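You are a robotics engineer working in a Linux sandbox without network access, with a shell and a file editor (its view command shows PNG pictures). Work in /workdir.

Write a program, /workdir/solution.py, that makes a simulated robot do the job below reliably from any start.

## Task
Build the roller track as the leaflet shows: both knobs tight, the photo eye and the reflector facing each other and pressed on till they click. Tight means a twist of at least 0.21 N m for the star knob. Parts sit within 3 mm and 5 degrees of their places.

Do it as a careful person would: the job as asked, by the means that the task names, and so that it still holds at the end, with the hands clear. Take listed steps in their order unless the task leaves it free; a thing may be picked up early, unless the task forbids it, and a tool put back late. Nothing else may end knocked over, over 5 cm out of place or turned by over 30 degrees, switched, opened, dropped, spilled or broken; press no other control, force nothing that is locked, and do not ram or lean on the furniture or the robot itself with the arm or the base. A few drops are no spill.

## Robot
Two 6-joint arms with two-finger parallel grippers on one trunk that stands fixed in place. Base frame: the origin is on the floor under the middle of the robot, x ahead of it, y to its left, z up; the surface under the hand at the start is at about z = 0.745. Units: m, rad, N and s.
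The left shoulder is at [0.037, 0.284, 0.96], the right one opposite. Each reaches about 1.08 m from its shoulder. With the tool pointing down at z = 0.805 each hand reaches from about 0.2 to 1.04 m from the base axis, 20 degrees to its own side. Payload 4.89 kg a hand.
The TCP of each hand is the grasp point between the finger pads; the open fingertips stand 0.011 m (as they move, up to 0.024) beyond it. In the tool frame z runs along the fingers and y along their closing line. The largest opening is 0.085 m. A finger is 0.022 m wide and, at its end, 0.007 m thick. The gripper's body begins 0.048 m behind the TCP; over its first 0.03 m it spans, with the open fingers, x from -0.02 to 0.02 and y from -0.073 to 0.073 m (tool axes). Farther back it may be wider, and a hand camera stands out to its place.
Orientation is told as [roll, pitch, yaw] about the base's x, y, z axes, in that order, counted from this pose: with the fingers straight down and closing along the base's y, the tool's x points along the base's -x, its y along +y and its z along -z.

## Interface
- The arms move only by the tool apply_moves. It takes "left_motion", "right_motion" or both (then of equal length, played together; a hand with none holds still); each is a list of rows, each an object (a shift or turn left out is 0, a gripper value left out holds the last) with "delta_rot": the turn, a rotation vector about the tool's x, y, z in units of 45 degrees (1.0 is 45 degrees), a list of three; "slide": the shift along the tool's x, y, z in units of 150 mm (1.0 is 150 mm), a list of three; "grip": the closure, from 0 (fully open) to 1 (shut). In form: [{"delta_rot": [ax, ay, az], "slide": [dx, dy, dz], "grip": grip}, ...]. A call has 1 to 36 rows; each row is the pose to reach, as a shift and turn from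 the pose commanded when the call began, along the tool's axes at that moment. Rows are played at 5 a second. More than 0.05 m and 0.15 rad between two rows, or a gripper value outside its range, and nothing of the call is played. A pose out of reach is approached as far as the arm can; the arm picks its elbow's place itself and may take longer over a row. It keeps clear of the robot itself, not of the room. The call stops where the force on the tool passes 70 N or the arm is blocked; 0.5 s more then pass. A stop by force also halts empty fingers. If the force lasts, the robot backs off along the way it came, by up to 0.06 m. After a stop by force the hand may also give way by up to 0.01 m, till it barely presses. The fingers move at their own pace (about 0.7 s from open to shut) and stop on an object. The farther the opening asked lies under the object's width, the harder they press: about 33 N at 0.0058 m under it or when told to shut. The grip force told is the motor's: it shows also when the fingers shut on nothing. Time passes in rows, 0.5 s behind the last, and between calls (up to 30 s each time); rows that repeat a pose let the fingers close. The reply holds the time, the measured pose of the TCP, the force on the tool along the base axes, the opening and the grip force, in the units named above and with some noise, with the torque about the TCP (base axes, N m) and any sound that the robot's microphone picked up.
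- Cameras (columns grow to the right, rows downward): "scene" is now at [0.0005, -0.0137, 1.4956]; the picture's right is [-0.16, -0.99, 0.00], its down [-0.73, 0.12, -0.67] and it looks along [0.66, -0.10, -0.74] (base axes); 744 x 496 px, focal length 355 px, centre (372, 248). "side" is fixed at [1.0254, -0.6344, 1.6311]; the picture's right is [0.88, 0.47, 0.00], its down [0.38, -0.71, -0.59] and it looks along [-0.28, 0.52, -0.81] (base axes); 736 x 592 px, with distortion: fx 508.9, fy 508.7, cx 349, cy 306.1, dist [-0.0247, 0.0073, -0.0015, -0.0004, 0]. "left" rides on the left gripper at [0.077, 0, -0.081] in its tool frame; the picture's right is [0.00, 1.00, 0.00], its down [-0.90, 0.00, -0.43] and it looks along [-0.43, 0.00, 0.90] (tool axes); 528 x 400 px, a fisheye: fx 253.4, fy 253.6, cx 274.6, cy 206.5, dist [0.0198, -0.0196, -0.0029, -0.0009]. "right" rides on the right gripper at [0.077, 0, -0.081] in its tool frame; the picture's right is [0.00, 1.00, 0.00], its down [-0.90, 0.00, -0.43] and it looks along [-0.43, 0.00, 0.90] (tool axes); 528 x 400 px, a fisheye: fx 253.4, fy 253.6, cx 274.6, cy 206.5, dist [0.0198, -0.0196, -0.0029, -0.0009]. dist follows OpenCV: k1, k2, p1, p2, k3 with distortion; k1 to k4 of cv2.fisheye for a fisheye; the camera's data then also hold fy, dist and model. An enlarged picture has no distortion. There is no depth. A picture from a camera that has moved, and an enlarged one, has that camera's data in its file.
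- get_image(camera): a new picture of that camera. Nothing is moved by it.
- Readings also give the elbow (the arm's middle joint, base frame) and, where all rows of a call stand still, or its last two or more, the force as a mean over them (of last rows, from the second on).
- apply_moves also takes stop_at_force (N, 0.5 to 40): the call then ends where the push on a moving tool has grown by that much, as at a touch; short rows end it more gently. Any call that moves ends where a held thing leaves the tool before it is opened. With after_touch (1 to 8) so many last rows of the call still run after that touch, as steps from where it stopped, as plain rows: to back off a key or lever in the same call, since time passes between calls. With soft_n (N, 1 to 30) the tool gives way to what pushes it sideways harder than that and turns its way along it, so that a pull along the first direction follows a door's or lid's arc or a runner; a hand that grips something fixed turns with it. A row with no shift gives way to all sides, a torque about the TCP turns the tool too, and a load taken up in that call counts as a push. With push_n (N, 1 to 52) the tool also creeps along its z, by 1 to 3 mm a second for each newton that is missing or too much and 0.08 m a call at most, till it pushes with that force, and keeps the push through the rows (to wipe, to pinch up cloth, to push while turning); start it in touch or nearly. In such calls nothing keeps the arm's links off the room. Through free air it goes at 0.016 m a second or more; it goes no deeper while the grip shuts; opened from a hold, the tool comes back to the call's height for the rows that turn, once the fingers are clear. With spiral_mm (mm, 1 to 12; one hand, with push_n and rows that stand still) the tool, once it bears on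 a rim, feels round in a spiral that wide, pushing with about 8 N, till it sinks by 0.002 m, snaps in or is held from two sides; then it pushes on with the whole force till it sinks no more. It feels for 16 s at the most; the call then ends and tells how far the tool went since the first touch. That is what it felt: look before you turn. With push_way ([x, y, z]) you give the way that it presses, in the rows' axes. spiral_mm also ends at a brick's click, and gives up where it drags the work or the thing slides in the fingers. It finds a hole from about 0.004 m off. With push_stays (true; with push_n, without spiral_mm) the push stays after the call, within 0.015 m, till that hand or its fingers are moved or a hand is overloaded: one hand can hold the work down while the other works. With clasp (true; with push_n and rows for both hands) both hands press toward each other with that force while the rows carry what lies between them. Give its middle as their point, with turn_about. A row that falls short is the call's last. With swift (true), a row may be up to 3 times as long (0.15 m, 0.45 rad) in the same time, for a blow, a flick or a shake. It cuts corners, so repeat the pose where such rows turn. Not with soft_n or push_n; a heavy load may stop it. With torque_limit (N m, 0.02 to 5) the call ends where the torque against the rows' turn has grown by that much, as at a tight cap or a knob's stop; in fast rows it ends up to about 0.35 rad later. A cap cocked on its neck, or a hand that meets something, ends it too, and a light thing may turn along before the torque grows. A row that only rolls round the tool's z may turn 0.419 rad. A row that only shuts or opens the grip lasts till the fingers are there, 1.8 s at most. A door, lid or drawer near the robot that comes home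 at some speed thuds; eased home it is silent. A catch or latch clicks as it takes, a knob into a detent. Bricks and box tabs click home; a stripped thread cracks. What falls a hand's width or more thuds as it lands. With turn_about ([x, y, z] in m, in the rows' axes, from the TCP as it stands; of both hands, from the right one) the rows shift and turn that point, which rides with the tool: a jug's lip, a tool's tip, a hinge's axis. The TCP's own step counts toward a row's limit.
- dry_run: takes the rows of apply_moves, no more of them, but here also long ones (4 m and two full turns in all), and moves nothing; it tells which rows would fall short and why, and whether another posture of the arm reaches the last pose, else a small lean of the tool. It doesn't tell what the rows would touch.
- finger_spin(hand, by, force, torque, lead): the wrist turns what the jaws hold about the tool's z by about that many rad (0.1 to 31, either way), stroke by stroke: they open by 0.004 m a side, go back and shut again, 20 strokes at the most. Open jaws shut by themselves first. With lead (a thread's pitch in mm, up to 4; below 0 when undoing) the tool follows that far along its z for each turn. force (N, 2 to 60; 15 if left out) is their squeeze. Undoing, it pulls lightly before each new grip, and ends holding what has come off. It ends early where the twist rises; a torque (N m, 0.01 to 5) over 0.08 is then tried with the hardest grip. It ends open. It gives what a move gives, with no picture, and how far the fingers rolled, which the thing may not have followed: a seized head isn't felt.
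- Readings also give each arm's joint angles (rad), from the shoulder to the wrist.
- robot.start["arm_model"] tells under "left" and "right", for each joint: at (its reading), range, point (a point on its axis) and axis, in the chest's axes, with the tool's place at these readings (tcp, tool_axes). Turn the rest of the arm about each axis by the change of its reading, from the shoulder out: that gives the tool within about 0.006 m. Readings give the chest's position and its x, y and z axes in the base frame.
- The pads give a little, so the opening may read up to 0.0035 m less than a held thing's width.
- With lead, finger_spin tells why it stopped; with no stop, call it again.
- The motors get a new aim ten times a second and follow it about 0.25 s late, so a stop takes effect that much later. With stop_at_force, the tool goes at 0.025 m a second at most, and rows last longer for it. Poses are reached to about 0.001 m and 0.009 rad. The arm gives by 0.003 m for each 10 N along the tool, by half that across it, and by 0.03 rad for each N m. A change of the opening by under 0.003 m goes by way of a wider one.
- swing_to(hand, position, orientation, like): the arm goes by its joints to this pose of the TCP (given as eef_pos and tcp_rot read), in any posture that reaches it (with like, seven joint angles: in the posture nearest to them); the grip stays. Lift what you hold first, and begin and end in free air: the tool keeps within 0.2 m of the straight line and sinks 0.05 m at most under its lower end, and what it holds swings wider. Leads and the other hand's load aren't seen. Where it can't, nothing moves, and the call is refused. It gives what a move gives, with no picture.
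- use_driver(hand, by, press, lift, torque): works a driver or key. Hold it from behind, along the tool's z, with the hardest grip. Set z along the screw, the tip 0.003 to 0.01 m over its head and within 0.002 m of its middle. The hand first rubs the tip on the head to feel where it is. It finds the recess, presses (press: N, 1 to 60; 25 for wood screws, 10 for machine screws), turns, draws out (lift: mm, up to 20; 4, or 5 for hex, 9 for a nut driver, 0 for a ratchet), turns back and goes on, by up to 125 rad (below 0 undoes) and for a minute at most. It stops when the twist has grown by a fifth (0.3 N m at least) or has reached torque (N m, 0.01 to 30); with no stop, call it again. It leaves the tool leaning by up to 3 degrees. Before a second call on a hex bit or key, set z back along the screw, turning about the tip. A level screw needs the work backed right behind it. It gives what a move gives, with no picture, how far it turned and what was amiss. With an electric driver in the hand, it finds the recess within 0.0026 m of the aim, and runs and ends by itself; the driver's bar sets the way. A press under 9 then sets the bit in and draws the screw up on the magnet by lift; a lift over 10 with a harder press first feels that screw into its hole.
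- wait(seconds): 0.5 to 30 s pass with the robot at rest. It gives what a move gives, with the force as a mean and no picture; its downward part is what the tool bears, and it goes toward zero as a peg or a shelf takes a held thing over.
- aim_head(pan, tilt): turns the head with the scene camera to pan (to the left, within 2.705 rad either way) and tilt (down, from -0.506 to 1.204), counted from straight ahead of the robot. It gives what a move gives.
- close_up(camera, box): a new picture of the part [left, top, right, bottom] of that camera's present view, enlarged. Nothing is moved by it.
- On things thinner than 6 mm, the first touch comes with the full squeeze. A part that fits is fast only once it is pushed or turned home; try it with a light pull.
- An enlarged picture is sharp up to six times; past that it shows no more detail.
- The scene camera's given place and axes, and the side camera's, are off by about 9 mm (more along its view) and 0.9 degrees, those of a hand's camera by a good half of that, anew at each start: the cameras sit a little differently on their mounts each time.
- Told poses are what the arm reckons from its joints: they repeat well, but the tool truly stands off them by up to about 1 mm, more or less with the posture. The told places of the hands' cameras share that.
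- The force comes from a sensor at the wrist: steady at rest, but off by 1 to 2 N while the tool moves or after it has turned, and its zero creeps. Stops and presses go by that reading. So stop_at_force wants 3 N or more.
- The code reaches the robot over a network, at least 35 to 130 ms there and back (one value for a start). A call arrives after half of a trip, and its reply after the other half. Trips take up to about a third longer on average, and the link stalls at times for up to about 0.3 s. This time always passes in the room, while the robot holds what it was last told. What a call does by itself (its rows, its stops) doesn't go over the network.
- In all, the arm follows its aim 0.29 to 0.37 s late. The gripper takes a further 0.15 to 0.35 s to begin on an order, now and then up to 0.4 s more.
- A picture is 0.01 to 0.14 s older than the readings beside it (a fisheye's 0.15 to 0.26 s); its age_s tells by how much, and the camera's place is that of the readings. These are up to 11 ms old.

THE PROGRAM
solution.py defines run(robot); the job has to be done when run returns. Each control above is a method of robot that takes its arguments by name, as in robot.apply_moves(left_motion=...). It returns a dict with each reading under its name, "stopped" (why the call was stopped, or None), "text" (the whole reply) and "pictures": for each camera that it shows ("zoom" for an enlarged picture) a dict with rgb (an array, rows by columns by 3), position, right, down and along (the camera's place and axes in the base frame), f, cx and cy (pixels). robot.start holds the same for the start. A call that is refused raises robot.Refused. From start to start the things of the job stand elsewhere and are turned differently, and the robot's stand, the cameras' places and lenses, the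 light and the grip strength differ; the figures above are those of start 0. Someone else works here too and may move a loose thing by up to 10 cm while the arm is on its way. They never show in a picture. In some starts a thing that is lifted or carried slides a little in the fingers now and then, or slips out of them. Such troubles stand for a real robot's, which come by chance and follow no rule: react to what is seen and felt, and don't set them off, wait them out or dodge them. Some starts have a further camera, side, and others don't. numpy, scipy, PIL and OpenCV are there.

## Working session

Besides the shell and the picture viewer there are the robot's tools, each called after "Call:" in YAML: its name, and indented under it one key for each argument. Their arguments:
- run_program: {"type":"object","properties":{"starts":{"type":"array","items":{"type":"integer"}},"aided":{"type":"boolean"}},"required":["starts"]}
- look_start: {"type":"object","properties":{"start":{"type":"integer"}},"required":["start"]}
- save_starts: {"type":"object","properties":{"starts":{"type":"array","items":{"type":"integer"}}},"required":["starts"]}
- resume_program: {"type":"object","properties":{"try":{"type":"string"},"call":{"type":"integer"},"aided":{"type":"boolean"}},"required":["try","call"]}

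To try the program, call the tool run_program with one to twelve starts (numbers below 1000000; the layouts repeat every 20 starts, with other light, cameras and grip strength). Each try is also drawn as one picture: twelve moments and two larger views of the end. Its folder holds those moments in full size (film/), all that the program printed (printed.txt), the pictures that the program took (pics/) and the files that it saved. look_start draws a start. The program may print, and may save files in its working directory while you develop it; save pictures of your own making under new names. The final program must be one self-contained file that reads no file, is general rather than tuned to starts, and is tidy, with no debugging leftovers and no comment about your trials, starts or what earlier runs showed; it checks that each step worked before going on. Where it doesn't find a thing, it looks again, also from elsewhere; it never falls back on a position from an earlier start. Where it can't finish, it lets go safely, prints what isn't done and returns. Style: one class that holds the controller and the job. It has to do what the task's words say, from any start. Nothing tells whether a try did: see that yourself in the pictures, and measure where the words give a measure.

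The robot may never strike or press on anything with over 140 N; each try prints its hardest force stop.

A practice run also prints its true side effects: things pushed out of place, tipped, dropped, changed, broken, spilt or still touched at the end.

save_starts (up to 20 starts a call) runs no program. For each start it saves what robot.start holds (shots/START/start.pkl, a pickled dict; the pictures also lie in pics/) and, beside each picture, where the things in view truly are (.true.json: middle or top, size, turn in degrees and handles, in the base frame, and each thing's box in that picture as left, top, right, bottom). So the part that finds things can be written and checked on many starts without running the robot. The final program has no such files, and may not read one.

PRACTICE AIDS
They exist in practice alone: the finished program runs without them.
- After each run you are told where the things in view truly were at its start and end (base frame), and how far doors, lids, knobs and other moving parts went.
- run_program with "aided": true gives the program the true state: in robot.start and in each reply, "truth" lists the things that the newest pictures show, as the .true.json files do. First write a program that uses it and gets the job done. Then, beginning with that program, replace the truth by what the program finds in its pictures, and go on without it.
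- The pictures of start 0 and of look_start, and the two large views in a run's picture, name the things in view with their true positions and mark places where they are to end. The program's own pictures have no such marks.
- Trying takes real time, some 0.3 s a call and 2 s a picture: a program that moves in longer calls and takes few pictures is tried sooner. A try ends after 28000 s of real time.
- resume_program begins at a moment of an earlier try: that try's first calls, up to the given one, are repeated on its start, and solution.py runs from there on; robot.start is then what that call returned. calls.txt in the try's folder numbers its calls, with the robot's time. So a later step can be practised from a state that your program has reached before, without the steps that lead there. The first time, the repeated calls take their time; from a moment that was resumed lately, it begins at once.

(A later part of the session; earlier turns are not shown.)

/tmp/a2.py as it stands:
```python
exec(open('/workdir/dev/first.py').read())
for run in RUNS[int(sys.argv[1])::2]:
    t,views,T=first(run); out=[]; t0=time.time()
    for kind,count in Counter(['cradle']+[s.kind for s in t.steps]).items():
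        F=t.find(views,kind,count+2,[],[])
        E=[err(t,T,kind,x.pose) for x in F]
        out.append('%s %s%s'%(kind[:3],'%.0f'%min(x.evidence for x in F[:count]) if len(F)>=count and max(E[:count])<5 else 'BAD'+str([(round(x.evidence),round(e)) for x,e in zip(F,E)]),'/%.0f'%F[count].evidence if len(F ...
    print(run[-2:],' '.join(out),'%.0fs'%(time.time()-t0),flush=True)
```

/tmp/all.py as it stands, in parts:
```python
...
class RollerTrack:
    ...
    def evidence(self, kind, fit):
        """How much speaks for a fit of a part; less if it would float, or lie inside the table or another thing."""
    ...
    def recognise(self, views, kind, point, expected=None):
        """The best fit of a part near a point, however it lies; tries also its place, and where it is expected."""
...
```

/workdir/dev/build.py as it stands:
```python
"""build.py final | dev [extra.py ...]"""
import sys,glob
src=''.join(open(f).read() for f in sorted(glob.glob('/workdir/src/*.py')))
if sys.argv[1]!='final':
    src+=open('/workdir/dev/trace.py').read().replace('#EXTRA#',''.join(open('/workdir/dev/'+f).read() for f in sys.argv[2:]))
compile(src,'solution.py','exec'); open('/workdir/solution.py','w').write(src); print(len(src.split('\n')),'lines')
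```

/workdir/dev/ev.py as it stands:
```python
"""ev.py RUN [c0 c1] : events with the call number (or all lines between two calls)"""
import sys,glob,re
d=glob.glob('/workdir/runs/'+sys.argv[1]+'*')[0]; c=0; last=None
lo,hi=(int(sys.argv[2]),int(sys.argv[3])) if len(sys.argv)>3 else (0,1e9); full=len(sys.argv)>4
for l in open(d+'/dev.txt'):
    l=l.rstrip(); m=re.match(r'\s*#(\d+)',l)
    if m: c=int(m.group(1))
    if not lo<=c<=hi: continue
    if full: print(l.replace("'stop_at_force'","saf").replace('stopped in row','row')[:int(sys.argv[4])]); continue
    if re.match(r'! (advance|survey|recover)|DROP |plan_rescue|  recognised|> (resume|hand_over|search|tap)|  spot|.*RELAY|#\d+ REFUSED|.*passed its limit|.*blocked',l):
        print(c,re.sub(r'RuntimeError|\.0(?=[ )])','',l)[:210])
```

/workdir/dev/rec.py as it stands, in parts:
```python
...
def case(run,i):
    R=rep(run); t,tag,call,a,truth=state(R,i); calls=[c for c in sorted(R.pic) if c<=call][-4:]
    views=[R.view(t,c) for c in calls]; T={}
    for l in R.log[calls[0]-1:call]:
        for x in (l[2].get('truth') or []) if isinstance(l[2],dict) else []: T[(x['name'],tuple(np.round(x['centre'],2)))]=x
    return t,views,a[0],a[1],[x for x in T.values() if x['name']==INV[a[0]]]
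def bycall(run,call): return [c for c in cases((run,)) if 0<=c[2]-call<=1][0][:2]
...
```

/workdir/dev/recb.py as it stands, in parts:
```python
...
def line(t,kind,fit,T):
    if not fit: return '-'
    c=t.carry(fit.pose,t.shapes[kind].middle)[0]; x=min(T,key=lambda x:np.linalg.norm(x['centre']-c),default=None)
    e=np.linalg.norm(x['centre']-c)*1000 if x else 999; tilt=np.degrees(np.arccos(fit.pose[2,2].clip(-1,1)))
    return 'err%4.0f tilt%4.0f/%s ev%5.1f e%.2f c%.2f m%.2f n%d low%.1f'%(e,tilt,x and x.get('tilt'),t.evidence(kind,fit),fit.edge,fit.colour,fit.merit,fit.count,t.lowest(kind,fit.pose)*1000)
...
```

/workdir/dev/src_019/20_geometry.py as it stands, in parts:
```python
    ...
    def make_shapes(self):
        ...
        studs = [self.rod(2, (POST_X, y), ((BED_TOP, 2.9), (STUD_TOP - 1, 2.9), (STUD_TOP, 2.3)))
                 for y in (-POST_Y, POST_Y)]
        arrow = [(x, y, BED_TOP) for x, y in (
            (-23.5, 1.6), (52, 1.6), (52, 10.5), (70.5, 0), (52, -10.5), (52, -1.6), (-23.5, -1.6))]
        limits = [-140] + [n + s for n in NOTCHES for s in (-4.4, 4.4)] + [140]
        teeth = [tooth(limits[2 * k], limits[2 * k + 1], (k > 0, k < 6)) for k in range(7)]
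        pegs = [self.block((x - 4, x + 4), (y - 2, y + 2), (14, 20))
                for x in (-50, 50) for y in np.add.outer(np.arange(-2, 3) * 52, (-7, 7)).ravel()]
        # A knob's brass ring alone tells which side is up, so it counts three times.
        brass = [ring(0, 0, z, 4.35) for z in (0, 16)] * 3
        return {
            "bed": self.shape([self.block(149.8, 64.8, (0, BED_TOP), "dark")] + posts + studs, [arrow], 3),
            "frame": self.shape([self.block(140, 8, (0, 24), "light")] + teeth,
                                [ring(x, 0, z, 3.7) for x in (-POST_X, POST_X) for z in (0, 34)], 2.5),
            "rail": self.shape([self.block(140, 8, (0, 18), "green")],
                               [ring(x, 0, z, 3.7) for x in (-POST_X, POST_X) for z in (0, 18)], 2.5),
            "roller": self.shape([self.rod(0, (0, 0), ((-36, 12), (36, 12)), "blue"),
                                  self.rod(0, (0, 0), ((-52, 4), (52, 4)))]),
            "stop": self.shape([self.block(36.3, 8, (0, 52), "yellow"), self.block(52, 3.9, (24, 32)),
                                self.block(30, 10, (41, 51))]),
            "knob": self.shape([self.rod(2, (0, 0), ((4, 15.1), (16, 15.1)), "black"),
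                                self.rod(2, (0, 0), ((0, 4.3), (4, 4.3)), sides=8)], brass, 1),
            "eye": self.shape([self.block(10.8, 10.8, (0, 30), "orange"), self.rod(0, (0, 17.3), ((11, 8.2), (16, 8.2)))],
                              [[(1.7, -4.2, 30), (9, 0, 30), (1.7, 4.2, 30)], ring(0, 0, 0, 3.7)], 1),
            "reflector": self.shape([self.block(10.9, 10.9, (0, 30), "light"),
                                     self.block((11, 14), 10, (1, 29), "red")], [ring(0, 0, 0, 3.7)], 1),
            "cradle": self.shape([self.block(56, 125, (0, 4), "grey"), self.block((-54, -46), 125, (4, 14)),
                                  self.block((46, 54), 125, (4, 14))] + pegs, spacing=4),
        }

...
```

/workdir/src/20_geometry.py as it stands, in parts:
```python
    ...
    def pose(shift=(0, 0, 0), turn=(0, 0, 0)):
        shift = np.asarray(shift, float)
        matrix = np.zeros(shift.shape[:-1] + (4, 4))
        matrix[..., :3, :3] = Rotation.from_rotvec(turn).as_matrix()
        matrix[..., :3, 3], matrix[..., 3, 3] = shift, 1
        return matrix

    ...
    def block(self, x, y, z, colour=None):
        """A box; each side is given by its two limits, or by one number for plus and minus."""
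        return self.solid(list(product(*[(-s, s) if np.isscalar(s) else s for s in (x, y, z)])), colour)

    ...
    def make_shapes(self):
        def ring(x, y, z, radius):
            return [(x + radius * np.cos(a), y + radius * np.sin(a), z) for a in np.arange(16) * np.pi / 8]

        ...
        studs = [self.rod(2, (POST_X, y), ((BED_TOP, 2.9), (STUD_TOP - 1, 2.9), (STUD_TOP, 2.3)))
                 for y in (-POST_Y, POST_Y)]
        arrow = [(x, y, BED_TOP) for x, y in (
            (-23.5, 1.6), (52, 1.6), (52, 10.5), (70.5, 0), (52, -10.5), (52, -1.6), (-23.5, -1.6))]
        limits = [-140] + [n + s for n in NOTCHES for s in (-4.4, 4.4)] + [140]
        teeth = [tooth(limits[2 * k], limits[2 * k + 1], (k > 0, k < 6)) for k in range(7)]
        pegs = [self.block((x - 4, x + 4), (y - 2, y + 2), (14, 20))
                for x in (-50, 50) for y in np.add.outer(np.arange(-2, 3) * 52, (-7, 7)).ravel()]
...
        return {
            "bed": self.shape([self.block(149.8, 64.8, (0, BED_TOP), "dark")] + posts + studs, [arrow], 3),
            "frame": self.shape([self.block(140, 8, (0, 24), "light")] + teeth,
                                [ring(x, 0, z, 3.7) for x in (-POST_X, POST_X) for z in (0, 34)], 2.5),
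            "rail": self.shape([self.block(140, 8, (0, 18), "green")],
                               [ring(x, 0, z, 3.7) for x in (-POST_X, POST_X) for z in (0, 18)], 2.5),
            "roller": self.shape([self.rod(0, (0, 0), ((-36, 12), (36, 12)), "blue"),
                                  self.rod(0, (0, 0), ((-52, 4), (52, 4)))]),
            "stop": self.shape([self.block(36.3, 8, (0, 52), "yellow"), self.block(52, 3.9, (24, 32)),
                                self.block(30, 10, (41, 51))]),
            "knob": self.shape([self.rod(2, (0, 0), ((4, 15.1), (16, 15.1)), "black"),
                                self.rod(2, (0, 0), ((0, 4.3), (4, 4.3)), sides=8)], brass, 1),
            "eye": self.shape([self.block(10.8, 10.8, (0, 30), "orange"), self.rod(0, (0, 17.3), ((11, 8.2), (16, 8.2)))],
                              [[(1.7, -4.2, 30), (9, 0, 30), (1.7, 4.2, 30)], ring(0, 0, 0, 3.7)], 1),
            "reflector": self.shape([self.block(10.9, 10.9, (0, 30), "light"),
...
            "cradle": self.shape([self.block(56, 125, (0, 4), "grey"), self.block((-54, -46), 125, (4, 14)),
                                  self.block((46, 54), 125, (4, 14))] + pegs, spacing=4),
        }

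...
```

```bash
cd /workdir && python3 - <<'E'
p='src/20_geometry.py'; s=open(p).read()
a='''        # A knob's brass ring alone tells which side is up, so it counts three times.
        brass = [ring(0, 0, z, 4.35) for z in (0, 16)] * 3
'''
assert a in s
s=s.replace(a,'''        # A knob's brass ring and a reflector's hole alone tell which side is up, so they count three times.
        brass, hole = [ring(0, 0, z, 4.35) for z in (0, 16)] * 3, [ring(0, 0, 0, 3.7)] * 3
''')
a='''self.block((11, 14), 10, (1, 29), "red")], [ring(0, 0, 0, 3.7)], 1),'''
assert a in s
s=s.replace(a,'''self.block((11, 14), 10, (1, 29), "red")], hole, 1),''')
open(p,'w').write(s)
E
cat > /tmp/b2.py <<'E'
exec(open('/workdir/dev/recb.py').read().split("if __name__")[0])
for run,call in (('019_start68',405),('019_start73',447),('019_start76',672),('019_start76',691)):
    t,views,kind,point,T=case(*bycall(run,call)); r=t.recognise(views,kind,point)
    F=sorted(filter(None,t.fits),key=lambda x:-t.evidence(kind,x)); o=[x for x in F if x.pose[:3,2]@F[0].pose[:3,2]<0.5]
    print(run,line(t,kind,r,T),'| other %.1f'%t.evidence(kind,o[0]),flush=True)
E
(OMP_NUM_THREADS=1 timeout 560 python3 /tmp/a2.py 0 > /tmp/a0.txt 2>&1 &); OMP_NUM_THREADS=1 timeout 300 python3 /tmp/b2.py;  OMP_NUM_THREADS=1 timeout 330 python3 /tmp/a2.py 1 > /tmp/a1.txt 2>&1; cat /tmp/a0.txt /tmp/a1.txt
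```

```text
019_start68 err   3 tilt   1/0 ev 15.1 e0.61 c0.95 m0.93 n1209 low-0.2 | other 12.5
019_start73 err   1 tilt   2/0 ev 15.4 e0.62 c0.92 m0.95 n1189 low-1.6 | other 12.6
019_start76 err   1 tilt 179/180 ev 22.2 e0.71 c0.94 m1.09 n1403 low-1.3 | other 20.9
019_start76 err   1 tilt  90/90 ev 21.2 e0.67 c0.89 m1.04 n1526 low0.1 | other 20.8
21 cra 1 fra 36 rol 13 sto 34 rai 31 kno 26/7 eye 23 ref 13 14s
24 cra 1/1 fra 40 rol 9 sto 30 rai 32 kno 20 eye 19 ref 17/8 14s
27 cra 1 fra 41 rol 15 sto 31 rai 34 kno 21 eye 25 ref 28/4 14s
30 cra 1 fra 36 rol 15 sto 37 rai 26 kno 21/6 eye 18 ref 26/7 14s
32 cra 1/1 fra 41 rol 12 sto 34 rai 32 kno 21/6 eye 20 ref 26/6 15s
47 cra 1 fra 39 rol 15 sto 32 rai 31 kno 21 eye 27 ref 29/7 15s
52 cra 1 fra 43 rol 11 sto 37 rai 37 kno 22/6 eye 25 ref 29 15s
56 cra 1 fra 35 rol 17 sto 35 rai 29 kno 25 eye 28 ref 28/7 15s
60 cra BAD[(1, 6)] fra 41 rol 18 sto 34 rai 33 kno 22 eye 30 ref 28/12 16s
62 cra 1 fra 44 rol 12 sto 33 rai 30 kno 23/6 eye 28 ref 29/7 15s
64 cra 1/1 fra 43 rol 15 sto 32 rai 35 kno 21 eye 25 ref 22/7 15s
66 cra 1 fra 43 rol 13 sto 31 rai 27 kno 19 eye 18 ref 27/6 15s
22 cra 1 fra 47 rol 14 sto 36 rai 31 kno 25/6 eye 29 ref 33/6 15s
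25 cra 1 fra 42 rol 17 sto 36 rai 33 kno 24 eye 27 ref 31/8 16s
28 cra 1 fra 42 rol 11 sto 23 rai 27 kno 26/6 eye 28 ref 29/6 13s
31 cra 1 fra 38 rol 11 sto 33 rai 26 kno 15 eye 27 ref 29/7 15s
34 cra 1 fra 32 rol 12 sto 33 rai 35 kno 22/6 eye 23 ref 22 15s
48 cra 1 fra 43 rol 14 sto 26 rai 27 kno 24 eye 25 ref 31/10 14s
55 cra 1 fra 33 rol 12 sto 32 rai 31 kno 23 eye 19 ref 27/6 15s
58 cra 1 fra 34 rol 12 sto 30 rai 27 kno 20 eye 20 ref 25 16s
61 cra 1 fra 36 rol 14 sto 34 rai 30 kno 23 eye 26 ref 15 18s
63 cra 1 fra 43 rol 12 sto 33 rai 33 kno 26 eye 28 ref 22/7 17s
65 cra 1 fra 39 rol 14 sto 36 rai 29 kno 24 eye 26 ref 29/7 18s
67 cra 1 fra 37 rol 12 sto 27 rai 31 kno 21 eye 24 ref 26/6 19s
```

```bash
cd /workdir && python3 dev/build.py dev && OMP_NUM_THREADS=1 timeout 500 python3 dev/smoke.py 016_start48 66 2>&1 | tail -3; tail -3 /tmp/smoke/dev.txt | cut -c1-150; (setsid nohup bash -c 'for i in $(seq 1 500); do echo "$(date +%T) $(free -m | awk "/Mem/{print \$3}") $(ps -eo rss,comm --sort=-rss | head -14 | awk "NR>1{printf \"%d \", \$1/1024}")"; sleep 15; done' > /tmp/mem.log 2>&1 &) ; sleep 1; cat /tmp/mem.log
```

```text
1473 lines
stopped at call 66 end of log
  #65 r  {'stop_at_force': 4} (604.4 -25.2 56.3) F(0.2 0.1 -2.6) T(0.08 0.03 0.02) o15.9 g42 stopped in row 2 (right hand): FORCE
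< LEFT frame 0.1
  #66 r   (604.4 -25.2 56.3) F(0.3 0.1 -0.1) T(0.01 0.04 0.01) o23.6 g0 
bash: line 179: setsid: command not found
```

```bash
cd /workdir && cat > /tmp/mon.sh <<'E'
for i in $(seq 1 400); do echo "$(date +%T) $(free -m | awk '/Mem/{print $3}') | $(ps -eo rss --sort=-rss | head -14 | awk 'NR>1{printf "%d ", $1/1024}')"; sleep 15; done
E
nohup bash /tmp/mon.sh > /tmp/mem.log 2>&1 &
sleep 2; cat /tmp/mem.log
```

```text
09:29:18 359 | 14 13 4 3 3 3 3 3 3 2 2 1 0 
```

Call:
run_program:
  starts: [80,81,82,83,84,85,86,87,88,89,90,91]
  aided: true

```text
start 80: the program ran to its end; ended at 1584 s after 419 calls; force stops 0; side effects: none; picture: runs/020_start80/film.png
truly, at the start (base frame, m): track bed middle [0.609, -0.053, 0.788], turned -80.0 degrees; side frame middle [0.672, -0.247, 0.762], turned 3.0 degrees; guide rail middle [0.779, -0.355, 0.754], turned -6.0 degrees; side frame middle [0.793, -0.298, 0.762], turned -4.0 degrees; guide rail middle [0.699, -0.483, 0.754], turned -158.0 degrees; conveyor roller middle [0.644, 0.34, 0.757], turned -84.0 degrees; conveyor roller middle [0.683, 0.182, 0.763], turned 2.0 degrees; conveyor roller middle [0.735, 0.184, 0.763], turned 2.0 degrees; conveyor roller middle [0.787, 0.186, 0.763], turned 2.0 degrees; conveyor roller middle [0.875, 0.286, 0.757], turned 165.0 degrees; end stop middle [0.755, -0.152, 0.771], turned -10.0 degrees; star knob middle [0.757, 0.012, 0.753], turned 167.0 degrees; star knob middle [0.86, -0.156, 0.753], turned 152.0 degrees; photo eye middle [0.845, -0.042, 0.76], turned 4.0 degrees; reflector middle [0.843, 0.074, 0.76], turned 78.0 degrees; roller cradle middle [0.735, 0.184, 0.755], turned -88.0 degrees
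truly, at the end (base frame, m): track bed middle [0.609, -0.052, 0.788], turned -80.0 degrees; side frame middle [0.563, -0.06, 0.78], turned 100.0 degrees; guide rail middle [0.654, -0.044, 0.806], turned 100.0 degrees; side frame middle [0.654, -0.045, 0.78], turned 100.0 degrees; guide rail middle [0.564, -0.061, 0.806], turned -80.0 degrees; conveyor roller middle [0.591, 0.051, 0.791], turned -80.0 degrees; conveyor roller middle [0.605, -0.032, 0.791], turned -80.0 degrees; conveyor roller middle [0.612, -0.073, 0.791], turned -80.0 degrees; conveyor roller middle [0.621, -0.114, 0.791], turned -80.0 degrees; conveyor roller middle [0.597, 0.01, 0.791], turned 100.0 degrees; end stop middle [0.627, -0.156, 0.789], turned -80.0 degrees; star knob middle [0.585, -0.186, 0.823], turned 39.0 degrees; star knob middle [0.676, -0.171, 0.823], turned 39.0 degrees; photo eye middle [0.545, 0.066, 0.83], turned -80.0 degrees; reflector middle [0.631, 0.081, 0.83], turned -81.0 degrees
frame: it slipped out of the fingers
roller: it slipped out of the fingers
stop: it slipped out of the fingers
knob: the knob is not between the fingers

start 81: the program ran to its end; ended at 1715 s after 443 calls; force stops 0; side effects: none; picture: runs/020_start81/film.png
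truly, at the start (base frame, m): track bed middle [0.494, -0.109, 0.788], turned 9.0 degrees; side frame middle [0.69, -0.458, 0.762], turned 165.0 degrees; guide rail middle [0.619, -0.299, 0.754], turned 0.0 degrees; side frame middle [0.668, -0.247, 0.762], turned 0.0 degrees; guide rail middle [0.662, -0.369, 0.754], turned -6.0 degrees; conveyor roller middle [0.628, 0.061, 0.757], turned 37.0 degrees; conveyor roller middle [0.553, 0.451, 0.757], turned 71.0 degrees; conveyor roller middle [0.454, 0.1, 0.757], turned 53.0 degrees; conveyor roller middle [0.441, 0.166, 0.757], turned -81.0 degrees; conveyor roller middle [0.813, 0.168, 0.76], turned 9.0 degrees; end stop middle [0.771, -0.058, 0.771], turned -147.0 degrees; star knob middle [0.799, 0.075, 0.753], turned 160.0 degrees; star knob middle [0.738, 0.076, 0.753], turned -42.0 degrees; photo eye middle [0.535, 0.164, 0.76], turned -31.0 degrees; reflector middle [0.957, 0.275, 0.76], turned 127.0 degrees; roller cradle middle [0.686, 0.258, 0.755], turned -90.0 degrees
truly, at the end (base frame, m): track bed middle [0.494, -0.109, 0.788], turned 9.0 degrees; side frame middle [0.486, -0.063, 0.78], turned 9.0 degrees; guide rail middle [0.501, -0.154, 0.806], turned -171.0 degrees; side frame middle [0.501, -0.154, 0.78], turned 9.0 degrees; guide rail middle [0.487, -0.064, 0.806], turned -171.0 degrees; conveyor roller middle [0.473, -0.112, 0.791], turned 9.0 degrees; conveyor roller middle [0.556, -0.098, 0.791], turned -171.0 degrees; conveyor roller middle [0.39, -0.125, 0.791], turned 9.0 degrees; conveyor roller middle [0.432, -0.118, 0.791], turned 9.0 degrees; conveyor roller middle [0.515, -0.105, 0.791], turned -171.0 degrees; end stop middle [0.598, -0.092, 0.789], turned -171.0 degrees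; star knob middle [0.628, -0.133, 0.823], turned 138.0 degrees; star knob middle [0.613, -0.042, 0.823], turned -69.0 degrees; photo eye middle [0.375, -0.172, 0.83], turned 9.0 degrees; reflector middle [0.361, -0.085, 0.83], turned 9.0 degrees; fuse box middle [0.561, -0.815, 0.748], turned -88.0 degrees
frame: it slipped out of the fingers
frame: it slipped out of the fingers
roller: it slipped out of the fingers
roller: the roller is not between the fingers

start 82: the program ran to its end; ended at 1210 s after 331 calls; force stops 0; side effects: none; picture: runs/020_start82/film.png
truly, at the start (base frame, m): track bed middle [0.43, 0.034, 0.788], turned 7.0 degrees; side frame middle [0.58, -0.128, 0.762], turned 6.0 degrees; guide rail middle [0.557, -0.233, 0.754], turned 3.0 degrees; side frame middle [0.621, -0.187, 0.762], turned 1.0 degrees; guide rail middle [0.58, -0.383, 0.754], turned 170.0 degrees; conveyor roller middle [0.41, 0.186, 0.757], turned -177.0 degrees; conveyor roller middle [0.277, 0.412, 0.757], turned 153.0 degrees; conveyor roller middle [0.586, 0.308, 0.763], turned 0.0 degrees; conveyor roller middle [0.523, 0.459, 0.757], turned -101.0 degrees; conveyor roller middle [0.69, 0.308, 0.763], turned 0.0 degrees; end stop middle [0.627, 0.158, 0.771], turned -106.0 degrees; star knob middle [0.755, 0.331, 0.753], turned 17.0 degrees; star knob middle [0.65, 0.022, 0.753], turned -143.0 degrees; photo eye middle [0.638, -0.05, 0.76], turned -109.0 degrees; reflector middle [0.737, 0.153, 0.76], turned -28.0 degrees; roller cradle middle [0.586, 0.308, 0.755], turned -90.0 degrees
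truly, at the end (base frame, m): track bed middle [0.43, 0.035, 0.788], turned 7.0 degrees; side frame middle [0.436, -0.01, 0.78], turned -173.0 degrees; guide rail middle [0.435, -0.011, 0.806], turned 7.0 degrees; side frame middle [0.424, 0.081, 0.78], turned -173.0 degrees; guide rail middle [0.424, 0.081, 0.806], turned 7.0 degrees; conveyor roller middle [0.325, 0.023, 0.791], turned -173.0 degrees; conveyor roller middle [0.492, 0.043, 0.791], turned -173.0 degrees; conveyor roller middle [0.409, 0.033, 0.791], turned 7.0 degrees; conveyor roller middle [0.367, 0.028, 0.791], turned -173.0 degrees; conveyor roller middle [0.451, 0.037, 0.791], turned 7.0 degrees; end stop middle [0.535, 0.047, 0.789], turned -173.0 degrees; star knob middle [0.552, 0.095, 0.823], turned -164.0 degrees; star knob middle [0.562, 0.004, 0.823], turned -167.0 degrees; photo eye middle [0.308, -0.023, 0.83], turned 6.0 degrees; reflector middle [0.298, 0.064, 0.83], turned 6.0 degrees; fuse box middle [0.461, -0.765, 0.748], turned -88.0 degrees
roller: it slipped out of the fingers

start 83: the program ran to its end; ended at 1237 s after 313 calls; force stops 0; side effects: none; picture: runs/020_start83/film.png
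truly, at the start (base frame, m): track bed middle [0.52, -0.006, 0.788], turned -89.0 degrees; side frame middle [0.582, -0.199, 0.762], turned 1.0 degrees; guide rail middle [0.551, -0.296, 0.754], turned -180.0 degrees; side frame middle [0.56, -0.239, 0.762], turned -2.0 degrees; guide rail middle [0.709, -0.437, 0.754], turned 135.0 degrees; conveyor roller middle [0.323, 0.138, 0.757], turned 113.0 degrees; conveyor roller middle [0.39, 0.303, 0.759], turned 68.0 degrees; conveyor roller middle [0.566, 0.288, 0.761], turned 59.0 degrees; conveyor roller middle [0.788, 0.277, 0.757], turned 80.0 degrees; conveyor roller middle [0.772, 0.376, 0.757], turned 119.0 degrees; end stop middle [0.651, 0.035, 0.771], turned 6.0 degrees; star knob middle [0.64, -0.087, 0.753], turned -58.0 degrees; star knob middle [0.707, 0.032, 0.753], turned 11.0 degrees; photo eye middle [0.656, 0.133, 0.76], turned 32.0 degrees; reflector middle [0.415, 0.126, 0.76], turned 118.0 degrees; green lens middle [0.651, 0.515, 0.761], turned -90.0 degrees
truly, at the end (base frame, m): track bed middle [0.519, -0.006, 0.788], turned -89.0 degrees; side frame middle [0.472, -0.007, 0.78], turned 91.0 degrees; guide rail middle [0.473, -0.007, 0.806], turned -89.0 degrees; side frame middle [0.564, -0.005, 0.78], turned 91.0 degrees; guide rail middle [0.564, -0.006, 0.806], turned -89.0 degrees; conveyor roller middle [0.516, 0.099, 0.791], turned 91.0 degrees; conveyor roller middle [0.519, 0.015, 0.791], turned 91.0 degrees; conveyor roller middle [0.519, -0.069, 0.791], turned -89.0 degrees; conveyor roller middle [0.519, -0.027, 0.791], turned -89.0 degrees; conveyor roller middle [0.517, 0.057, 0.791], turned 91.0 degrees; end stop middle [0.52, -0.111, 0.789], turned -89.0 degrees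; star knob middle [0.567, -0.133, 0.823], turned 42.0 degrees; star knob middle [0.475, -0.135, 0.823], turned -106.0 degrees; photo eye middle [0.474, 0.121, 0.83], turned -89.0 degrees; reflector middle [0.562, 0.123, 0.83], turned -89.0 degrees; fuse box middle [0.461, -0.815, 0.748], turned -88.0 degrees
knob: the knob is not between the fingers

start 84: the program ran to its end; ended at 1186 s after 305 calls; force stops 0; side effects: none; picture: runs/020_start84/film.png
truly, at the start (base frame, m): track bed middle [0.607, -0.04, 0.788], turned -92.0 degrees; side frame middle [0.707, -0.242, 0.762], turned 0.0 degrees; guide rail middle [0.707, -0.328, 0.754], turned -4.0 degrees; side frame middle [0.749, -0.279, 0.762], turned -2.0 degrees; guide rail middle [0.625, -0.388, 0.754], turned 2.0 degrees; conveyor roller middle [0.578, 0.35, 0.757], turned 12.0 degrees; conveyor roller middle [0.359, 0.026, 0.757], turned -120.0 degrees; conveyor roller middle [0.74, 0.061, 0.757], turned -160.0 degrees; conveyor roller middle [0.741, 0.198, 0.763], turned 0.0 degrees; conveyor roller middle [0.82, 0.214, 0.76], turned 85.0 degrees; end stop middle [0.793, -0.063, 0.771], turned 98.0 degrees; star knob middle [0.76, -0.127, 0.753], turned 24.0 degrees; star knob middle [0.652, -0.48, 0.753], turned -100.0 degrees; photo eye middle [0.734, 0.297, 0.76], turned 18.0 degrees; reflector middle [0.464, 0.028, 0.76], turned -119.0 degrees; roller cradle middle [0.689, 0.198, 0.755], turned -90.0 degrees
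truly, at the end (base frame, m): track bed middle [0.607, -0.04, 0.788], turned -92.0 degrees; side frame middle [0.653, -0.041, 0.78], turned 88.0 degrees; guide rail middle [0.562, -0.039, 0.806], turned 88.0 degrees; side frame middle [0.561, -0.038, 0.78], turned 88.0 degrees; guide rail middle [0.653, -0.042, 0.806], turned 88.0 degrees; conveyor roller middle [0.607, -0.018, 0.791], turned -92.0 degrees; conveyor roller middle [0.61, 0.065, 0.791], turned 88.0 degrees; conveyor roller middle [0.609, 0.023, 0.791], turned 88.0 degrees; conveyor roller middle [0.605, -0.102, 0.791], turned -92.0 degrees; conveyor roller middle [0.607, -0.061, 0.791], turned -92.0 degrees; end stop middle [0.604, -0.145, 0.789], turned 88.0 degrees; star knob middle [0.649, -0.169, 0.823], turned -106.0 degrees; star knob middle [0.557, -0.166, 0.823], turned 136.0 degrees; photo eye middle [0.568, 0.089, 0.83], turned -92.0 degrees; reflector middle [0.656, 0.087, 0.83], turned -92.0 degrees; fuse box middle [0.561, -0.865, 0.748], turned -88.0 degrees
eye: the eye is not where it was seen

start 85: the program ran to its end; ended at 1109 s after 293 calls; force stops 0; side effects: none; picture: runs/020_start85/film.png
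truly, at the start (base frame, m): track bed middle [0.64, 0.041, 0.788], turned 89.0 degrees; side frame middle [0.701, -0.135, 0.762], turned 0.0 degrees; guide rail middle [0.603, -0.167, 0.754], turned 180.0 degrees; side frame middle [0.709, -0.273, 0.762], turned 160.0 degrees; guide rail middle [0.706, -0.394, 0.754], turned -4.0 degrees; conveyor roller middle [0.546, 0.311, 0.757], turned -2.0 degrees; conveyor roller middle [0.421, 0.14, 0.757], turned -144.0 degrees; conveyor roller middle [0.447, 0.326, 0.757], turned 161.0 degrees; conveyor roller middle [0.867, 0.406, 0.757], turned 99.0 degrees; conveyor roller middle [0.652, 0.232, 0.757], turned -94.0 degrees; end stop middle [0.766, 0.178, 0.771], turned 21.0 degrees; star knob middle [0.842, 0.218, 0.753], turned -84.0 degrees; star knob middle [0.795, 0.069, 0.753], turned -139.0 degrees; photo eye middle [0.82, -0.088, 0.76], turned 29.0 degrees; reflector middle [0.812, 0.0, 0.76], turned -172.0 degrees; roller cradle middle [0.686, 0.308, 0.755], turned -90.0 degrees
truly, at the end (base frame, m): track bed middle [0.641, 0.04, 0.788], turned 89.0 degrees; side frame middle [0.595, 0.041, 0.78], turned -91.0 degrees; guide rail middle [0.687, 0.039, 0.806], turned -91.0 degrees; side frame middle [0.687, 0.039, 0.78], turned 89.0 degrees; guide rail middle [0.595, 0.041, 0.806], turned -91.0 degrees; conveyor roller middle [0.642, 0.06, 0.791], turned 89.0 degrees; conveyor roller middle [0.64, -0.024, 0.791], turned -91.0 degrees; conveyor roller middle [0.639, -0.066, 0.791], turned -91.0 degrees; conveyor roller middle [0.641, 0.018, 0.791], turned -91.0 degrees; conveyor roller middle [0.642, 0.102, 0.791], turned -91.0 degrees; end stop middle [0.644, 0.144, 0.789], turned 88.0 degrees;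 star knob middle [0.598, 0.169, 0.823], turned -25.0 degrees; star knob middle [0.69, 0.167, 0.823], turned -21.0 degrees; photo eye middle [0.681, -0.089, 0.83], turned 89.0 degrees; reflector middle [0.593, -0.086, 0.83], turned 89.0 degrees; fuse box middle [0.561, -0.765, 0.748], turned -88.0 degrees

start 86: the program ran to its end; ended at 1449 s after 360 calls; force stops 0; side effects: none; picture: runs/020_start86/film.png
truly, at the start (base frame, m): track bed middle [0.536, 0.061, 0.788], turned 81.0 degrees; side frame middle [0.598, -0.152, 0.762], turned 1.0 degrees; guide rail middle [0.694, -0.258, 0.754], turned 0.0 degrees; side frame middle [0.585, -0.201, 0.762], turned -2.0 degrees; guide rail middle [0.655, -0.367, 0.754], turned 171.0 degrees; conveyor roller middle [0.318, 0.264, 0.757], turned -154.0 degrees; conveyor roller middle [0.739, 0.392, 0.757], turned 115.0 degrees; conveyor roller middle [0.586, 0.308, 0.763], turned 0.0 degrees; conveyor roller middle [0.638, 0.308, 0.763], turned 0.0 degrees; conveyor roller middle [0.725, 0.277, 0.757], turned 180.0 degrees; end stop middle [0.708, 0.062, 0.771], turned 44.0 degrees; star knob middle [0.726, -0.03, 0.753], turned 53.0 degrees; star knob middle [0.688, -0.102, 0.753], turned 158.0 degrees; photo eye middle [0.39, 0.207, 0.76], turned -153.0 degrees; reflector middle [0.671, 0.208, 0.76], turned 15.0 degrees; green lens middle [0.651, 0.565, 0.761], turned -90.0 degrees
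truly, at the end (base frame, m): track bed middle [0.537, 0.062, 0.788], turned 81.0 degrees; side frame middle [0.582, 0.054, 0.78], turned 81.0 degrees; guide rail middle [0.582, 0.054, 0.806], turned -99.0 degrees; side frame middle [0.491, 0.069, 0.78], turned -100.0 degrees; guide rail middle [0.491, 0.069, 0.806], turned 80.0 degrees; conveyor roller middle [0.526, -0.001, 0.791], turned -99.0 degrees; conveyor roller middle [0.519, -0.043, 0.791], turned -99.0 degrees; conveyor roller middle [0.533, 0.04, 0.791], turned 81.0 degrees; conveyor roller middle [0.539, 0.082, 0.791], turned 81.0 degrees; conveyor roller middle [0.546, 0.123, 0.791], turned -99.0 degrees; end stop middle [0.555, 0.165, 0.789], turned 81.0 degrees; star knob middle [0.512, 0.195, 0.823], turned -180.0 degrees; star knob middle [0.602, 0.181, 0.823], turned -153.0 degrees; photo eye middle [0.559, -0.072, 0.83], turned 81.0 degrees; reflector middle [0.472, -0.058, 0.83], turned 81.0 degrees; fuse box middle [0.461, -0.765, 0.748], turned -88.0 degrees
knob: the knob does not get fast

start 87: the program ran to its end; ended at 2393 s after 676 calls; force stops 0; side effects: none; picture: runs/020_start87/film.png
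truly, at the start (base frame, m): track bed middle [0.457, -0.025, 0.788], turned -159.0 degrees; side frame middle [0.67, -0.189, 0.762], turned -2.0 degrees; guide rail middle [0.605, -0.282, 0.754], turned 5.0 degrees; side frame middle [0.576, -0.234, 0.762], turned -1.0 degrees; guide rail middle [0.62, -0.39, 0.754], turned 160.0 degrees; conveyor roller middle [0.559, 0.131, 0.757], turned -101.0 degrees; conveyor roller middle [0.307, 0.291, 0.757], turned -162.0 degrees; conveyor roller middle [0.586, 0.236, 0.761], turned 106.0 degrees; conveyor roller middle [0.644, 0.37, 0.757], turned 81.0 degrees; conveyor roller middle [0.739, 0.257, 0.763], turned 0.0 degrees; end stop middle [0.702, 0.09, 0.771], turned 84.0 degrees; star knob middle [0.674, -0.086, 0.753], turned -107.0 degrees; star knob middle [0.787, -0.058, 0.753], turned 83.0 degrees; photo eye middle [0.806, 0.293, 0.76], turned -90.0 degrees; reflector middle [0.679, 0.155, 0.76], turned -1.0 degrees; roller cradle middle [0.635, 0.257, 0.755], turned -90.0 degrees
truly, at the end (base frame, m): track bed middle [0.457, -0.025, 0.788], turned -159.0 degrees; side frame middle [0.474, -0.067, 0.78], turned 21.0 degrees; guide rail middle [0.472, -0.068, 0.806], turned 21.0 degrees; side frame middle [0.441, 0.019, 0.78], turned 20.0 degrees; guide rail middle [0.441, 0.019, 0.806], turned -160.0 degrees; conveyor roller middle [0.478, -0.017, 0.791], turned 21.0 degrees; conveyor roller middle [0.438, -0.031, 0.791], turned 21.0 degrees; conveyor roller middle [0.398, -0.046, 0.791], turned 21.0 degrees; conveyor roller middle [0.556, 0.012, 0.791], turned -159.0 degrees; conveyor roller middle [0.517, -0.002, 0.791], turned 20.0 degrees; end stop middle [0.36, -0.062, 0.789], turned -159.0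 degrees; star knob middle [0.321, -0.026, 0.823], turned 120.0 degrees; star knob middle [0.353, -0.113, 0.823], turned -65.0 degrees; photo eye middle [0.561, 0.061, 0.83], turned -159.0 degrees; reflector middle [0.592, -0.021, 0.83], turned -160.0 degrees; fuse box middle [0.511, -0.815, 0.748], turned -88.0 degrees
roller: it slipped out of the fingers
roller: the fingers met something
roller: the fingers met something
roller: the fingers met something
roller: it slipped out of the fingers
roller: the fingers met something
roller: the fingers met something
roller: it slipped out of the fingers
roller: the fingers met something

start 88: the program ran to its end; ended at 1013 s after 257 calls; force stops 0; side effects: none; picture: runs/020_start88/film.png
truly, at the start (base frame, m): track bed middle [0.558, -0.026, 0.788], turned -89.0 degrees; side frame middle [0.594, -0.24, 0.762], turned 4.0 degrees; guide rail middle [0.656, -0.354, 0.754], turned -1.0 degrees; side frame middle [0.643, -0.291, 0.762], turned 4.0 degrees; guide rail middle [0.553, -0.472, 0.754], turned 154.0 degrees; conveyor roller middle [0.364, 0.191, 0.757], turned 59.0 degrees; conveyor roller middle [0.534, 0.208, 0.763], turned 0.0 degrees; conveyor roller middle [0.471, 0.38, 0.757], turned 152.0 degrees; conveyor roller middle [0.638, 0.208, 0.763], turned 0.0 degrees; conveyor roller middle [0.721, -0.028, 0.757], turned -171.0 degrees; end stop middle [0.395, -0.084, 0.771], turned 159.0 degrees; star knob middle [0.67, 0.014, 0.753], turned 21.0 degrees; star knob middle [0.733, -0.182, 0.753], turned -87.0 degrees; photo eye middle [0.691, 0.092, 0.76], turned -136.0 degrees; reflector middle [0.745, 0.138, 0.76], turned -22.0 degrees; roller cradle middle [0.586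, 0.208, 0.755], turned -90.0 degrees
truly, at the end (base frame, m): track bed middle [0.558, -0.026, 0.788], turned -89.0 degrees; side frame middle [0.604, -0.025, 0.78], turned 91.0 degrees; guide rail middle [0.512, -0.026, 0.806], turned 91.0 degrees; side frame middle [0.512, -0.027, 0.78], turned 91.0 degrees; guide rail middle [0.604, -0.025, 0.806], turned -89.0 degrees; conveyor roller middle [0.558, -0.004, 0.791], turned -89.0 degrees; conveyor roller middle [0.56, -0.089, 0.791], turned -89.0 degrees; conveyor roller middle [0.557, 0.038, 0.791], turned 91.0 degrees; conveyor roller middle [0.559, -0.046, 0.791], turned -89.0 degrees; conveyor roller middle [0.556, 0.079, 0.791], turned 91.0 degrees; end stop middle [0.56, -0.131, 0.789], turned 91.0 degrees; star knob middle [0.606, -0.153, 0.823], turned -124.0 degrees; star knob middle [0.514, -0.154, 0.823], turned 148.0 degrees; photo eye middle [0.512, 0.102, 0.83], turned -89.0 degrees; reflector middle [0.6, 0.103, 0.83], turned -89.0 degrees; fuse box middle [0.461, -0.865, 0.748], turned -88.0 degrees

start 89: the program did not end by itself; ended at 1031 s after 324 calls; force stops 0; side effects: track stop is still touched; picture: runs/020_start89/film.png
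truly, at the start (base frame, m): track bed middle [0.464, -0.042, 0.788], turned 49.0 degrees; side frame middle [0.643, -0.245, 0.762], turned 177.0 degrees; guide rail middle [0.631, -0.356, 0.754], turned 0.0 degrees; side frame middle [0.607, -0.296, 0.762], turned -1.0 degrees; guide rail middle [0.634, -0.433, 0.754], turned 164.0 degrees; conveyor roller middle [0.406, 0.192, 0.757], turned 176.0 degrees; conveyor roller middle [0.584, 0.208, 0.763], turned 0.0 degrees; conveyor roller middle [0.832, 0.256, 0.757], turned -64.0 degrees; conveyor roller middle [0.851, 0.304, 0.757], turned -45.0 degrees; conveyor roller middle [0.687, 0.211, 0.761], turned -82.0 degrees; end stop middle [0.773, 0.062, 0.771], turned -177.0 degrees; star knob middle [0.706, 0.094, 0.753], turned 54.0 degrees; star knob middle [0.677, -0.117, 0.753], turned 34.0 degrees; photo eye middle [0.661, 0.335, 0.76], turned 67.0 degrees; reflector middle [0.661, -0.02, 0.76], turned 62.0 degrees; roller cradle middle [0.636, 0.208, 0.755], turned -90.0 degrees
truly, at the end (base frame, m): track bed middle [0.464, -0.042, 0.788], turned 49.0 degrees; side frame middle [0.43, -0.012, 0.78], turned 49.0 degrees; guide rail middle [0.631, -0.356, 0.754], turned 0.0 degrees; side frame middle [0.5, -0.072, 0.78], turned -131.0 degrees; guide rail middle [0.634, -0.433, 0.754], turned 164.0 degrees; conveyor roller middle [0.397, -0.121, 0.791], turned -131.0 degrees; conveyor roller middle [0.424, -0.089, 0.791], turned 49.0 degrees; conveyor roller middle [0.506, 0.006, 0.791], turned 49.0 degrees; conveyor roller middle [0.479, -0.026, 0.791], turned -131.0 degrees; conveyor roller middle [0.451, -0.058, 0.791], turned 49.0 degrees; end stop middle [0.77, -0.015, 0.98], turned -139.0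 degrees; star knob middle [0.385, 0.084, 0.761], turned -47.0 degrees; star knob middle [0.677, -0.117, 0.753], turned 34.0 degrees; photo eye middle [0.661, 0.335, 0.76], turned 67.0 degrees; reflector middle [0.661, -0.02, 0.76], turned 62.0 degrees; roller track leaflet middle [0.919, -0.056, 0.878], turned -92.0 degrees
stop: it slipped out of the fingers
stop: the stop is not between the fingers
stop: a move fell short

start 90: the program ran to its end; ended at 404 s after 154 calls; force stops 0; side effects: none; picture: runs/020_start90/film.png
truly, at the start (base frame, m): track bed middle [0.411, -0.104, 0.788], turned -7.0 degrees; side frame middle [0.6, -0.231, 0.762], turned 3.0 degrees; guide rail middle [0.497, -0.366, 0.754], turned -2.0 degrees; side frame middle [0.584, -0.299, 0.762], turned -178.0 degrees; guide rail middle [0.64, -0.44, 0.754], turned 15.0 degrees; conveyor roller middle [0.495, 0.078, 0.757], turned -120.0 degrees; conveyor roller middle [0.534, 0.208, 0.763], turned 0.0 degrees; conveyor roller middle [0.371, 0.221, 0.757], turned 6.0 degrees; conveyor roller middle [0.64, 0.231, 0.761], turned -102.0 degrees; conveyor roller middle [0.631, 0.339, 0.757], turned -42.0 degrees; end stop middle [0.744, 0.152, 0.771], turned -5.0 degrees; star knob middle [0.667, -0.012, 0.753], turned 61.0 degrees; star knob middle [0.679, -0.157, 0.753], turned -136.0 degrees; photo eye middle [0.33, 0.065, 0.76], turned 175.0 degrees; reflector middle [0.594, 0.031, 0.76], turned 54.0 degrees; roller cradle middle [0.586, 0.208, 0.755], turned -90.0 degrees
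truly, at the end (base frame, m): track bed middle [0.411, -0.104, 0.788], turned -7.0 degrees; side frame middle [0.6, -0.231, 0.762], turned 3.0 degrees; guide rail middle [0.497, -0.366, 0.754], turned -2.0 degrees; side frame middle [0.584, -0.299, 0.762], turned -178.0 degrees; guide rail middle [0.64, -0.44, 0.754], turned 15.0 degrees; conveyor roller middle [0.495, 0.078, 0.757], turned -120.0 degrees; conveyor roller middle [0.534, 0.208, 0.763], turned 0.0 degrees; conveyor roller middle [0.371, 0.221, 0.757], turned 6.0 degrees; conveyor roller middle [0.64, 0.231, 0.761], turned -102.0 degrees; conveyor roller middle [0.631, 0.339, 0.757], turned -42.0 degrees; end stop middle [0.744, 0.152, 0.771], turned -5.0 degrees; star knob middle [0.667, -0.012, 0.753], turned 61.0 degrees; star knob middle [0.679, -0.157, 0.753], turned -136.0 degrees; photo eye middle [0.33, 0.065, 0.76], turned 175.0 degrees; reflector middle [0.594, 0.031, 0.76], turned 54.0 degrees; fuse box middle [0.461, -0.865, 0.748], turned -88.0 degrees
frame: the bed is not in sight
frame: the bed is not in sight
frame: the bed is not in sight
frame: the bed is not in sight
frame: the bed is not in sight
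frame: the bed is not in sight
frame: the bed is not in sight
frame: the bed is not in sight
Not done: frame, frame, roller, roller, roller, roller, roller, stop, rail, rail, knob, knob, eye, reflector

start 91: the program ran to its end; ended at 2063 s after 565 calls; force stops 0; side effects: none; picture: runs/020_start91/film.png
truly, at the start (base frame, m): track bed middle [0.536, -0.085, 0.788], turned -90.0 degrees; side frame middle [0.574, -0.295, 0.762], turned -5.0 degrees; guide rail middle [0.505, -0.387, 0.754], turned 0.0 degrees; side frame middle [0.601, -0.337, 0.762], turned 0.0 degrees; guide rail middle [0.622, -0.456, 0.754], turned 177.0 degrees; conveyor roller middle [0.322, 0.021, 0.757], turned -125.0 degrees; conveyor roller middle [0.456, 0.059, 0.757], turned 157.0 degrees; conveyor roller middle [0.599, 0.202, 0.763], turned -5.0 degrees; conveyor roller middle [0.651, 0.197, 0.763], turned -5.0 degrees; conveyor roller middle [0.734, 0.196, 0.76], turned 122.0 degrees; end stop middle [0.688, -0.042, 0.771], turned 72.0 degrees; star knob middle [0.388, -0.078, 0.753], turned 160.0 degrees; star knob middle [0.668, 0.059, 0.753], turned -123.0 degrees; photo eye middle [0.729, 0.033, 0.76], turned 97.0 degrees; reflector middle [0.665, -0.142, 0.76], turned -50.0 degrees; roller cradle middle [0.599, 0.202, 0.755], turned -95.0 degrees
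truly, at the end (base frame, m): track bed middle [0.536, -0.085, 0.788], turned -90.0 degrees; side frame middle [0.489, -0.085, 0.78], turned 90.0 degrees; guide rail middle [0.582, -0.086, 0.806], turned -90.0 degrees; side frame middle [0.581, -0.086, 0.78], turned 90.0 degrees; guide rail middle [0.49, -0.085, 0.806], turned -90.0 degrees; conveyor roller middle [0.536, 0.019, 0.791], turned 90.0 degrees; conveyor roller middle [0.535, -0.149, 0.791], turned 90.0 degrees; conveyor roller middle [0.535, -0.022, 0.791], turned -90.0 degrees; conveyor roller middle [0.535, -0.065, 0.791], turned -90.0 degrees; conveyor roller middle [0.536, -0.107, 0.791], turned -90.0 degrees; end stop middle [0.536, -0.191, 0.789], turned -90.0 degrees; star knob middle [0.582, -0.213, 0.823], turned 34.0 degrees; star knob middle [0.49, -0.213, 0.823], turned 92.0 degrees; photo eye middle [0.492, 0.043, 0.83], turned -90.0 degrees; reflector middle [0.58, 0.043, 0.83], turned -90.0 degrees; fuse box middle [0.461, -0.915, 0.748], turned -88.0 degrees
roller: it slipped out of the fingers
roller: it slipped out of the fingers
rail: it slipped out of the fingers
rail: it slipped out of the fingers
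rail: it slipped out of the fingers
knob: it slipped out of the fingers
```

```bash
cd /workdir; pkill -f mon.sh; awk 'NR%16==1' /tmp/mem.log | head -20; sort -k2 -n /tmp/mem.log | tail -2; for s in 80 81 82 83 84 85 86 87 88 90 91; do tail -1 runs/020_start$s/dev.txt; done; echo; python3 dev/ev.py 020_start89 | cut -c1-200; tail -22 runs/020_start89/dev.txt | cut -c1-200; tail -3 runs/020_start89/calls.txt
```

```text
09:29:18 359 | 14 13 4 3 3 3 3 3 3 2 2 1 0 
09:33:19 3356 | 353 346 330 318 317 311 310 307 303 283 253 208 24 
09:37:20 2883 | 375 371 362 272 246 232 229 226 216 215 211 211 24 
09:41:20 3311 | 466 406 375 373 365 357 274 248 228 217 213 24 15 
09:45:21 3859 | 441 436 432 417 396 391 360 327 195 185 180 24 13 
09:49:22 3899 | 431 427 419 415 397 371 346 312 181 171 167 24 12 
09:53:35 3329 | 436 430 422 413 378 354 322 319 22 12 12 12 12 
09:57:36 2394 | 441 432 430 423 379 18 12 12 12 12 12 12 3 
10:01:36 1620 | 448 442 423 16 12 12 12 12 3 3 3 2 2 
10:05:36 1200 | 449 443 15 12 12 12 3 3 3 2 2 1 1 
10:09:36 747 | 444 14 12 12 3 3 3 2 2 1 1 0 0 
10:13:37 361 | 14 12 12 3 3 3 2 2 1 1 0 0 0 
10:17:37 339 | 13 12 3 3 3 2 2 1 1 0 0 0 0 
09:48:37 3930 | 435 427 418 415 407 372 347 325 181 171 167 24 12 
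09:49:52 3936 | 504 427 419 415 414 371 346 312 181 171 167 24 12 
real 1713 s cpu 230 s calls 419 rss 506
real 1921 s cpu 262 s calls 443 rss 533
real 1354 s cpu 98 s calls 331 rss 458
real 1320 s cpu 100 s calls 313 rss 422
real 1381 s cpu 121 s calls 305 rss 390
real 1325 s cpu 76 s calls 293 rss 376
real 1629 s cpu 145 s calls 360 rss 502
real 2483 s cpu 380 s calls 676 rss 524
real 1198 s cpu 69 s calls 257 rss 380
real 412 s cpu 30 s calls 154 rss 323
real 2163 s cpu 303 s calls 565 rss 563

204 ! advance ('it slipped out of the fingers')
237   recognised knob cpu 12 ('(634.7 114.3 760.6)(-177.91 22.40 2.76)', 'up', '(-0.03 -0.01 -1.00)', 'e0.44 c0.93 m0.76 n1224') TRUE (636 115 753) yaw -172 tilt 180
237 > search  stop 1 t=620
246   recognised stop cpu 27 ('(778.7 76.6 751.6)(-60.97 -75.11 81.23)', 'up', '(-0.02 -1.00 0.07)', 'e0.57 c0.90 m0.83 n1766') TRUE (754 71 754) yaw -167 tilt 87
246 plan_rescue knob left (638 125.4 773)(125.69 98.45 -34.84) w30 o44 c-1.06 up [ 0. -1. -0.]  onward
253   spot (390 90 760.2)(-41.77 -100.84 100.84) cpu 4
267   recognised knob cpu 9 ('(390.3 90.7 761.3)(-44.21 -99.65 100.58)', 'up', '(-0.02 -1.00 0.00)', 'e0.45 c0.91 m0.80 n1139') TRUE (385 84 761) yaw -47 tilt 90
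267 plan_rescue stop left (759.7 48 770)(137.89 -110.14 -2.59) w52 o66 c-1.10 up [0. 0. 1.] handed onward
272 ! advance ('the stop is not between the fingers')
290 > search  stop 1 t=851
298   recognised stop cpu 1 None TRUE (770 -15 754) yaw -167 tilt 87
307   recognised stop cpu 28 ('(794.7 -9.1 752.5)(-60.64 -76.46 80.28)', 'up', '(0.00 -1.00 0.05)', 'e0.58 c0.92 m0.89 n1830') TRUE (770 -15 754) yaw -167 tilt 87
307 > search  knob 1 t=929
316   recognised knob cpu 11 ('(391.4 90.4 761.2)(-31.91 -100.93 92.54)', 'up', '(0.19 -0.98 -0.00)', 'e0.47 c0.95 m0.83 n1135') TRUE (385 84 761) yaw -47 tilt 90
316 plan_rescue stop right (764.6 8.5 766.2)(-110.80 -139.46 3.40) w52 o66 c-1.25 up [0. 0. 1.] handed onward
323 > hand_over 24 t=1026
324 ! advance ('a move fell short')
<    knob (677.0 -117.1 745.0)(0.00 0.00 -0.00) 
<    eye (661.7 333.3 745.0)(-0.01 0.03 155.64) 
<    reflector (659.4 -19.9 745.0)(0.01 -0.01 -28.45) 
<    stop (794.7 -9.1 752.5)(-60.64 -76.46 80.28) STRAY
<    knob (391.4 90.4 761.2)(-31.91 -100.93 92.54) STRAY
> advance stop t=988
> rescue stop t=988
plan_rescue stop right (764.6 8.5 766.2)(-110.80 -139.46 3.40) w52 o66 c-1.25 up [0. 0. 1.] handed onward
> take   t=988
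  #318 r   (687.7 41.0 316.0) F(3.2 -1.3 0.3) T(0.23 0.44 -0.05) o66.5 g0 
  #319 r   (764.7 8.6 101.4) F(4.6 -2.4 0.9) T(0.44 0.60 -0.05) o66.5 g0 
  #320 r   (764.3 8.4 56.4) F(4.6 -2.6 0.8) T(0.47 0.61 -0.05) o66.5 g0 
  #321 r  {'stop_at_force': 8} (764.6 8.7 21.5) F(0.4 -0.2 -0.6) T(0.01 0.07 0.00) o66.5 g0 
  #322 r   (764.6 8.7 21.9) F(-0.3 0.1 -0.7) T(-0.07 0.01 -0.02) o52.0 g37 
  #323 r  {'stop_at_force': 10} (764.5 8.4 96.4) F(0.3 -0.9 -1.3) T(0.16 0.05 -0.03) o52.0 g37 
> hand_over 24 t=1026
  #324 r   (757.2 6.2 247.1) F(-1.1 -0.1 -1.6) T(0.03 -0.14 0.02) o52.0 g36 
! hand_over RuntimeError('a move fell short')
! rescue RuntimeError('a move fell short')
! advance RuntimeError('a move fell short')
> recover t=1031
> set_down t=1031
322 1021.4 s apply_moves
323 1026.2 s apply_moves
324 1031.2 s apply_moves
```

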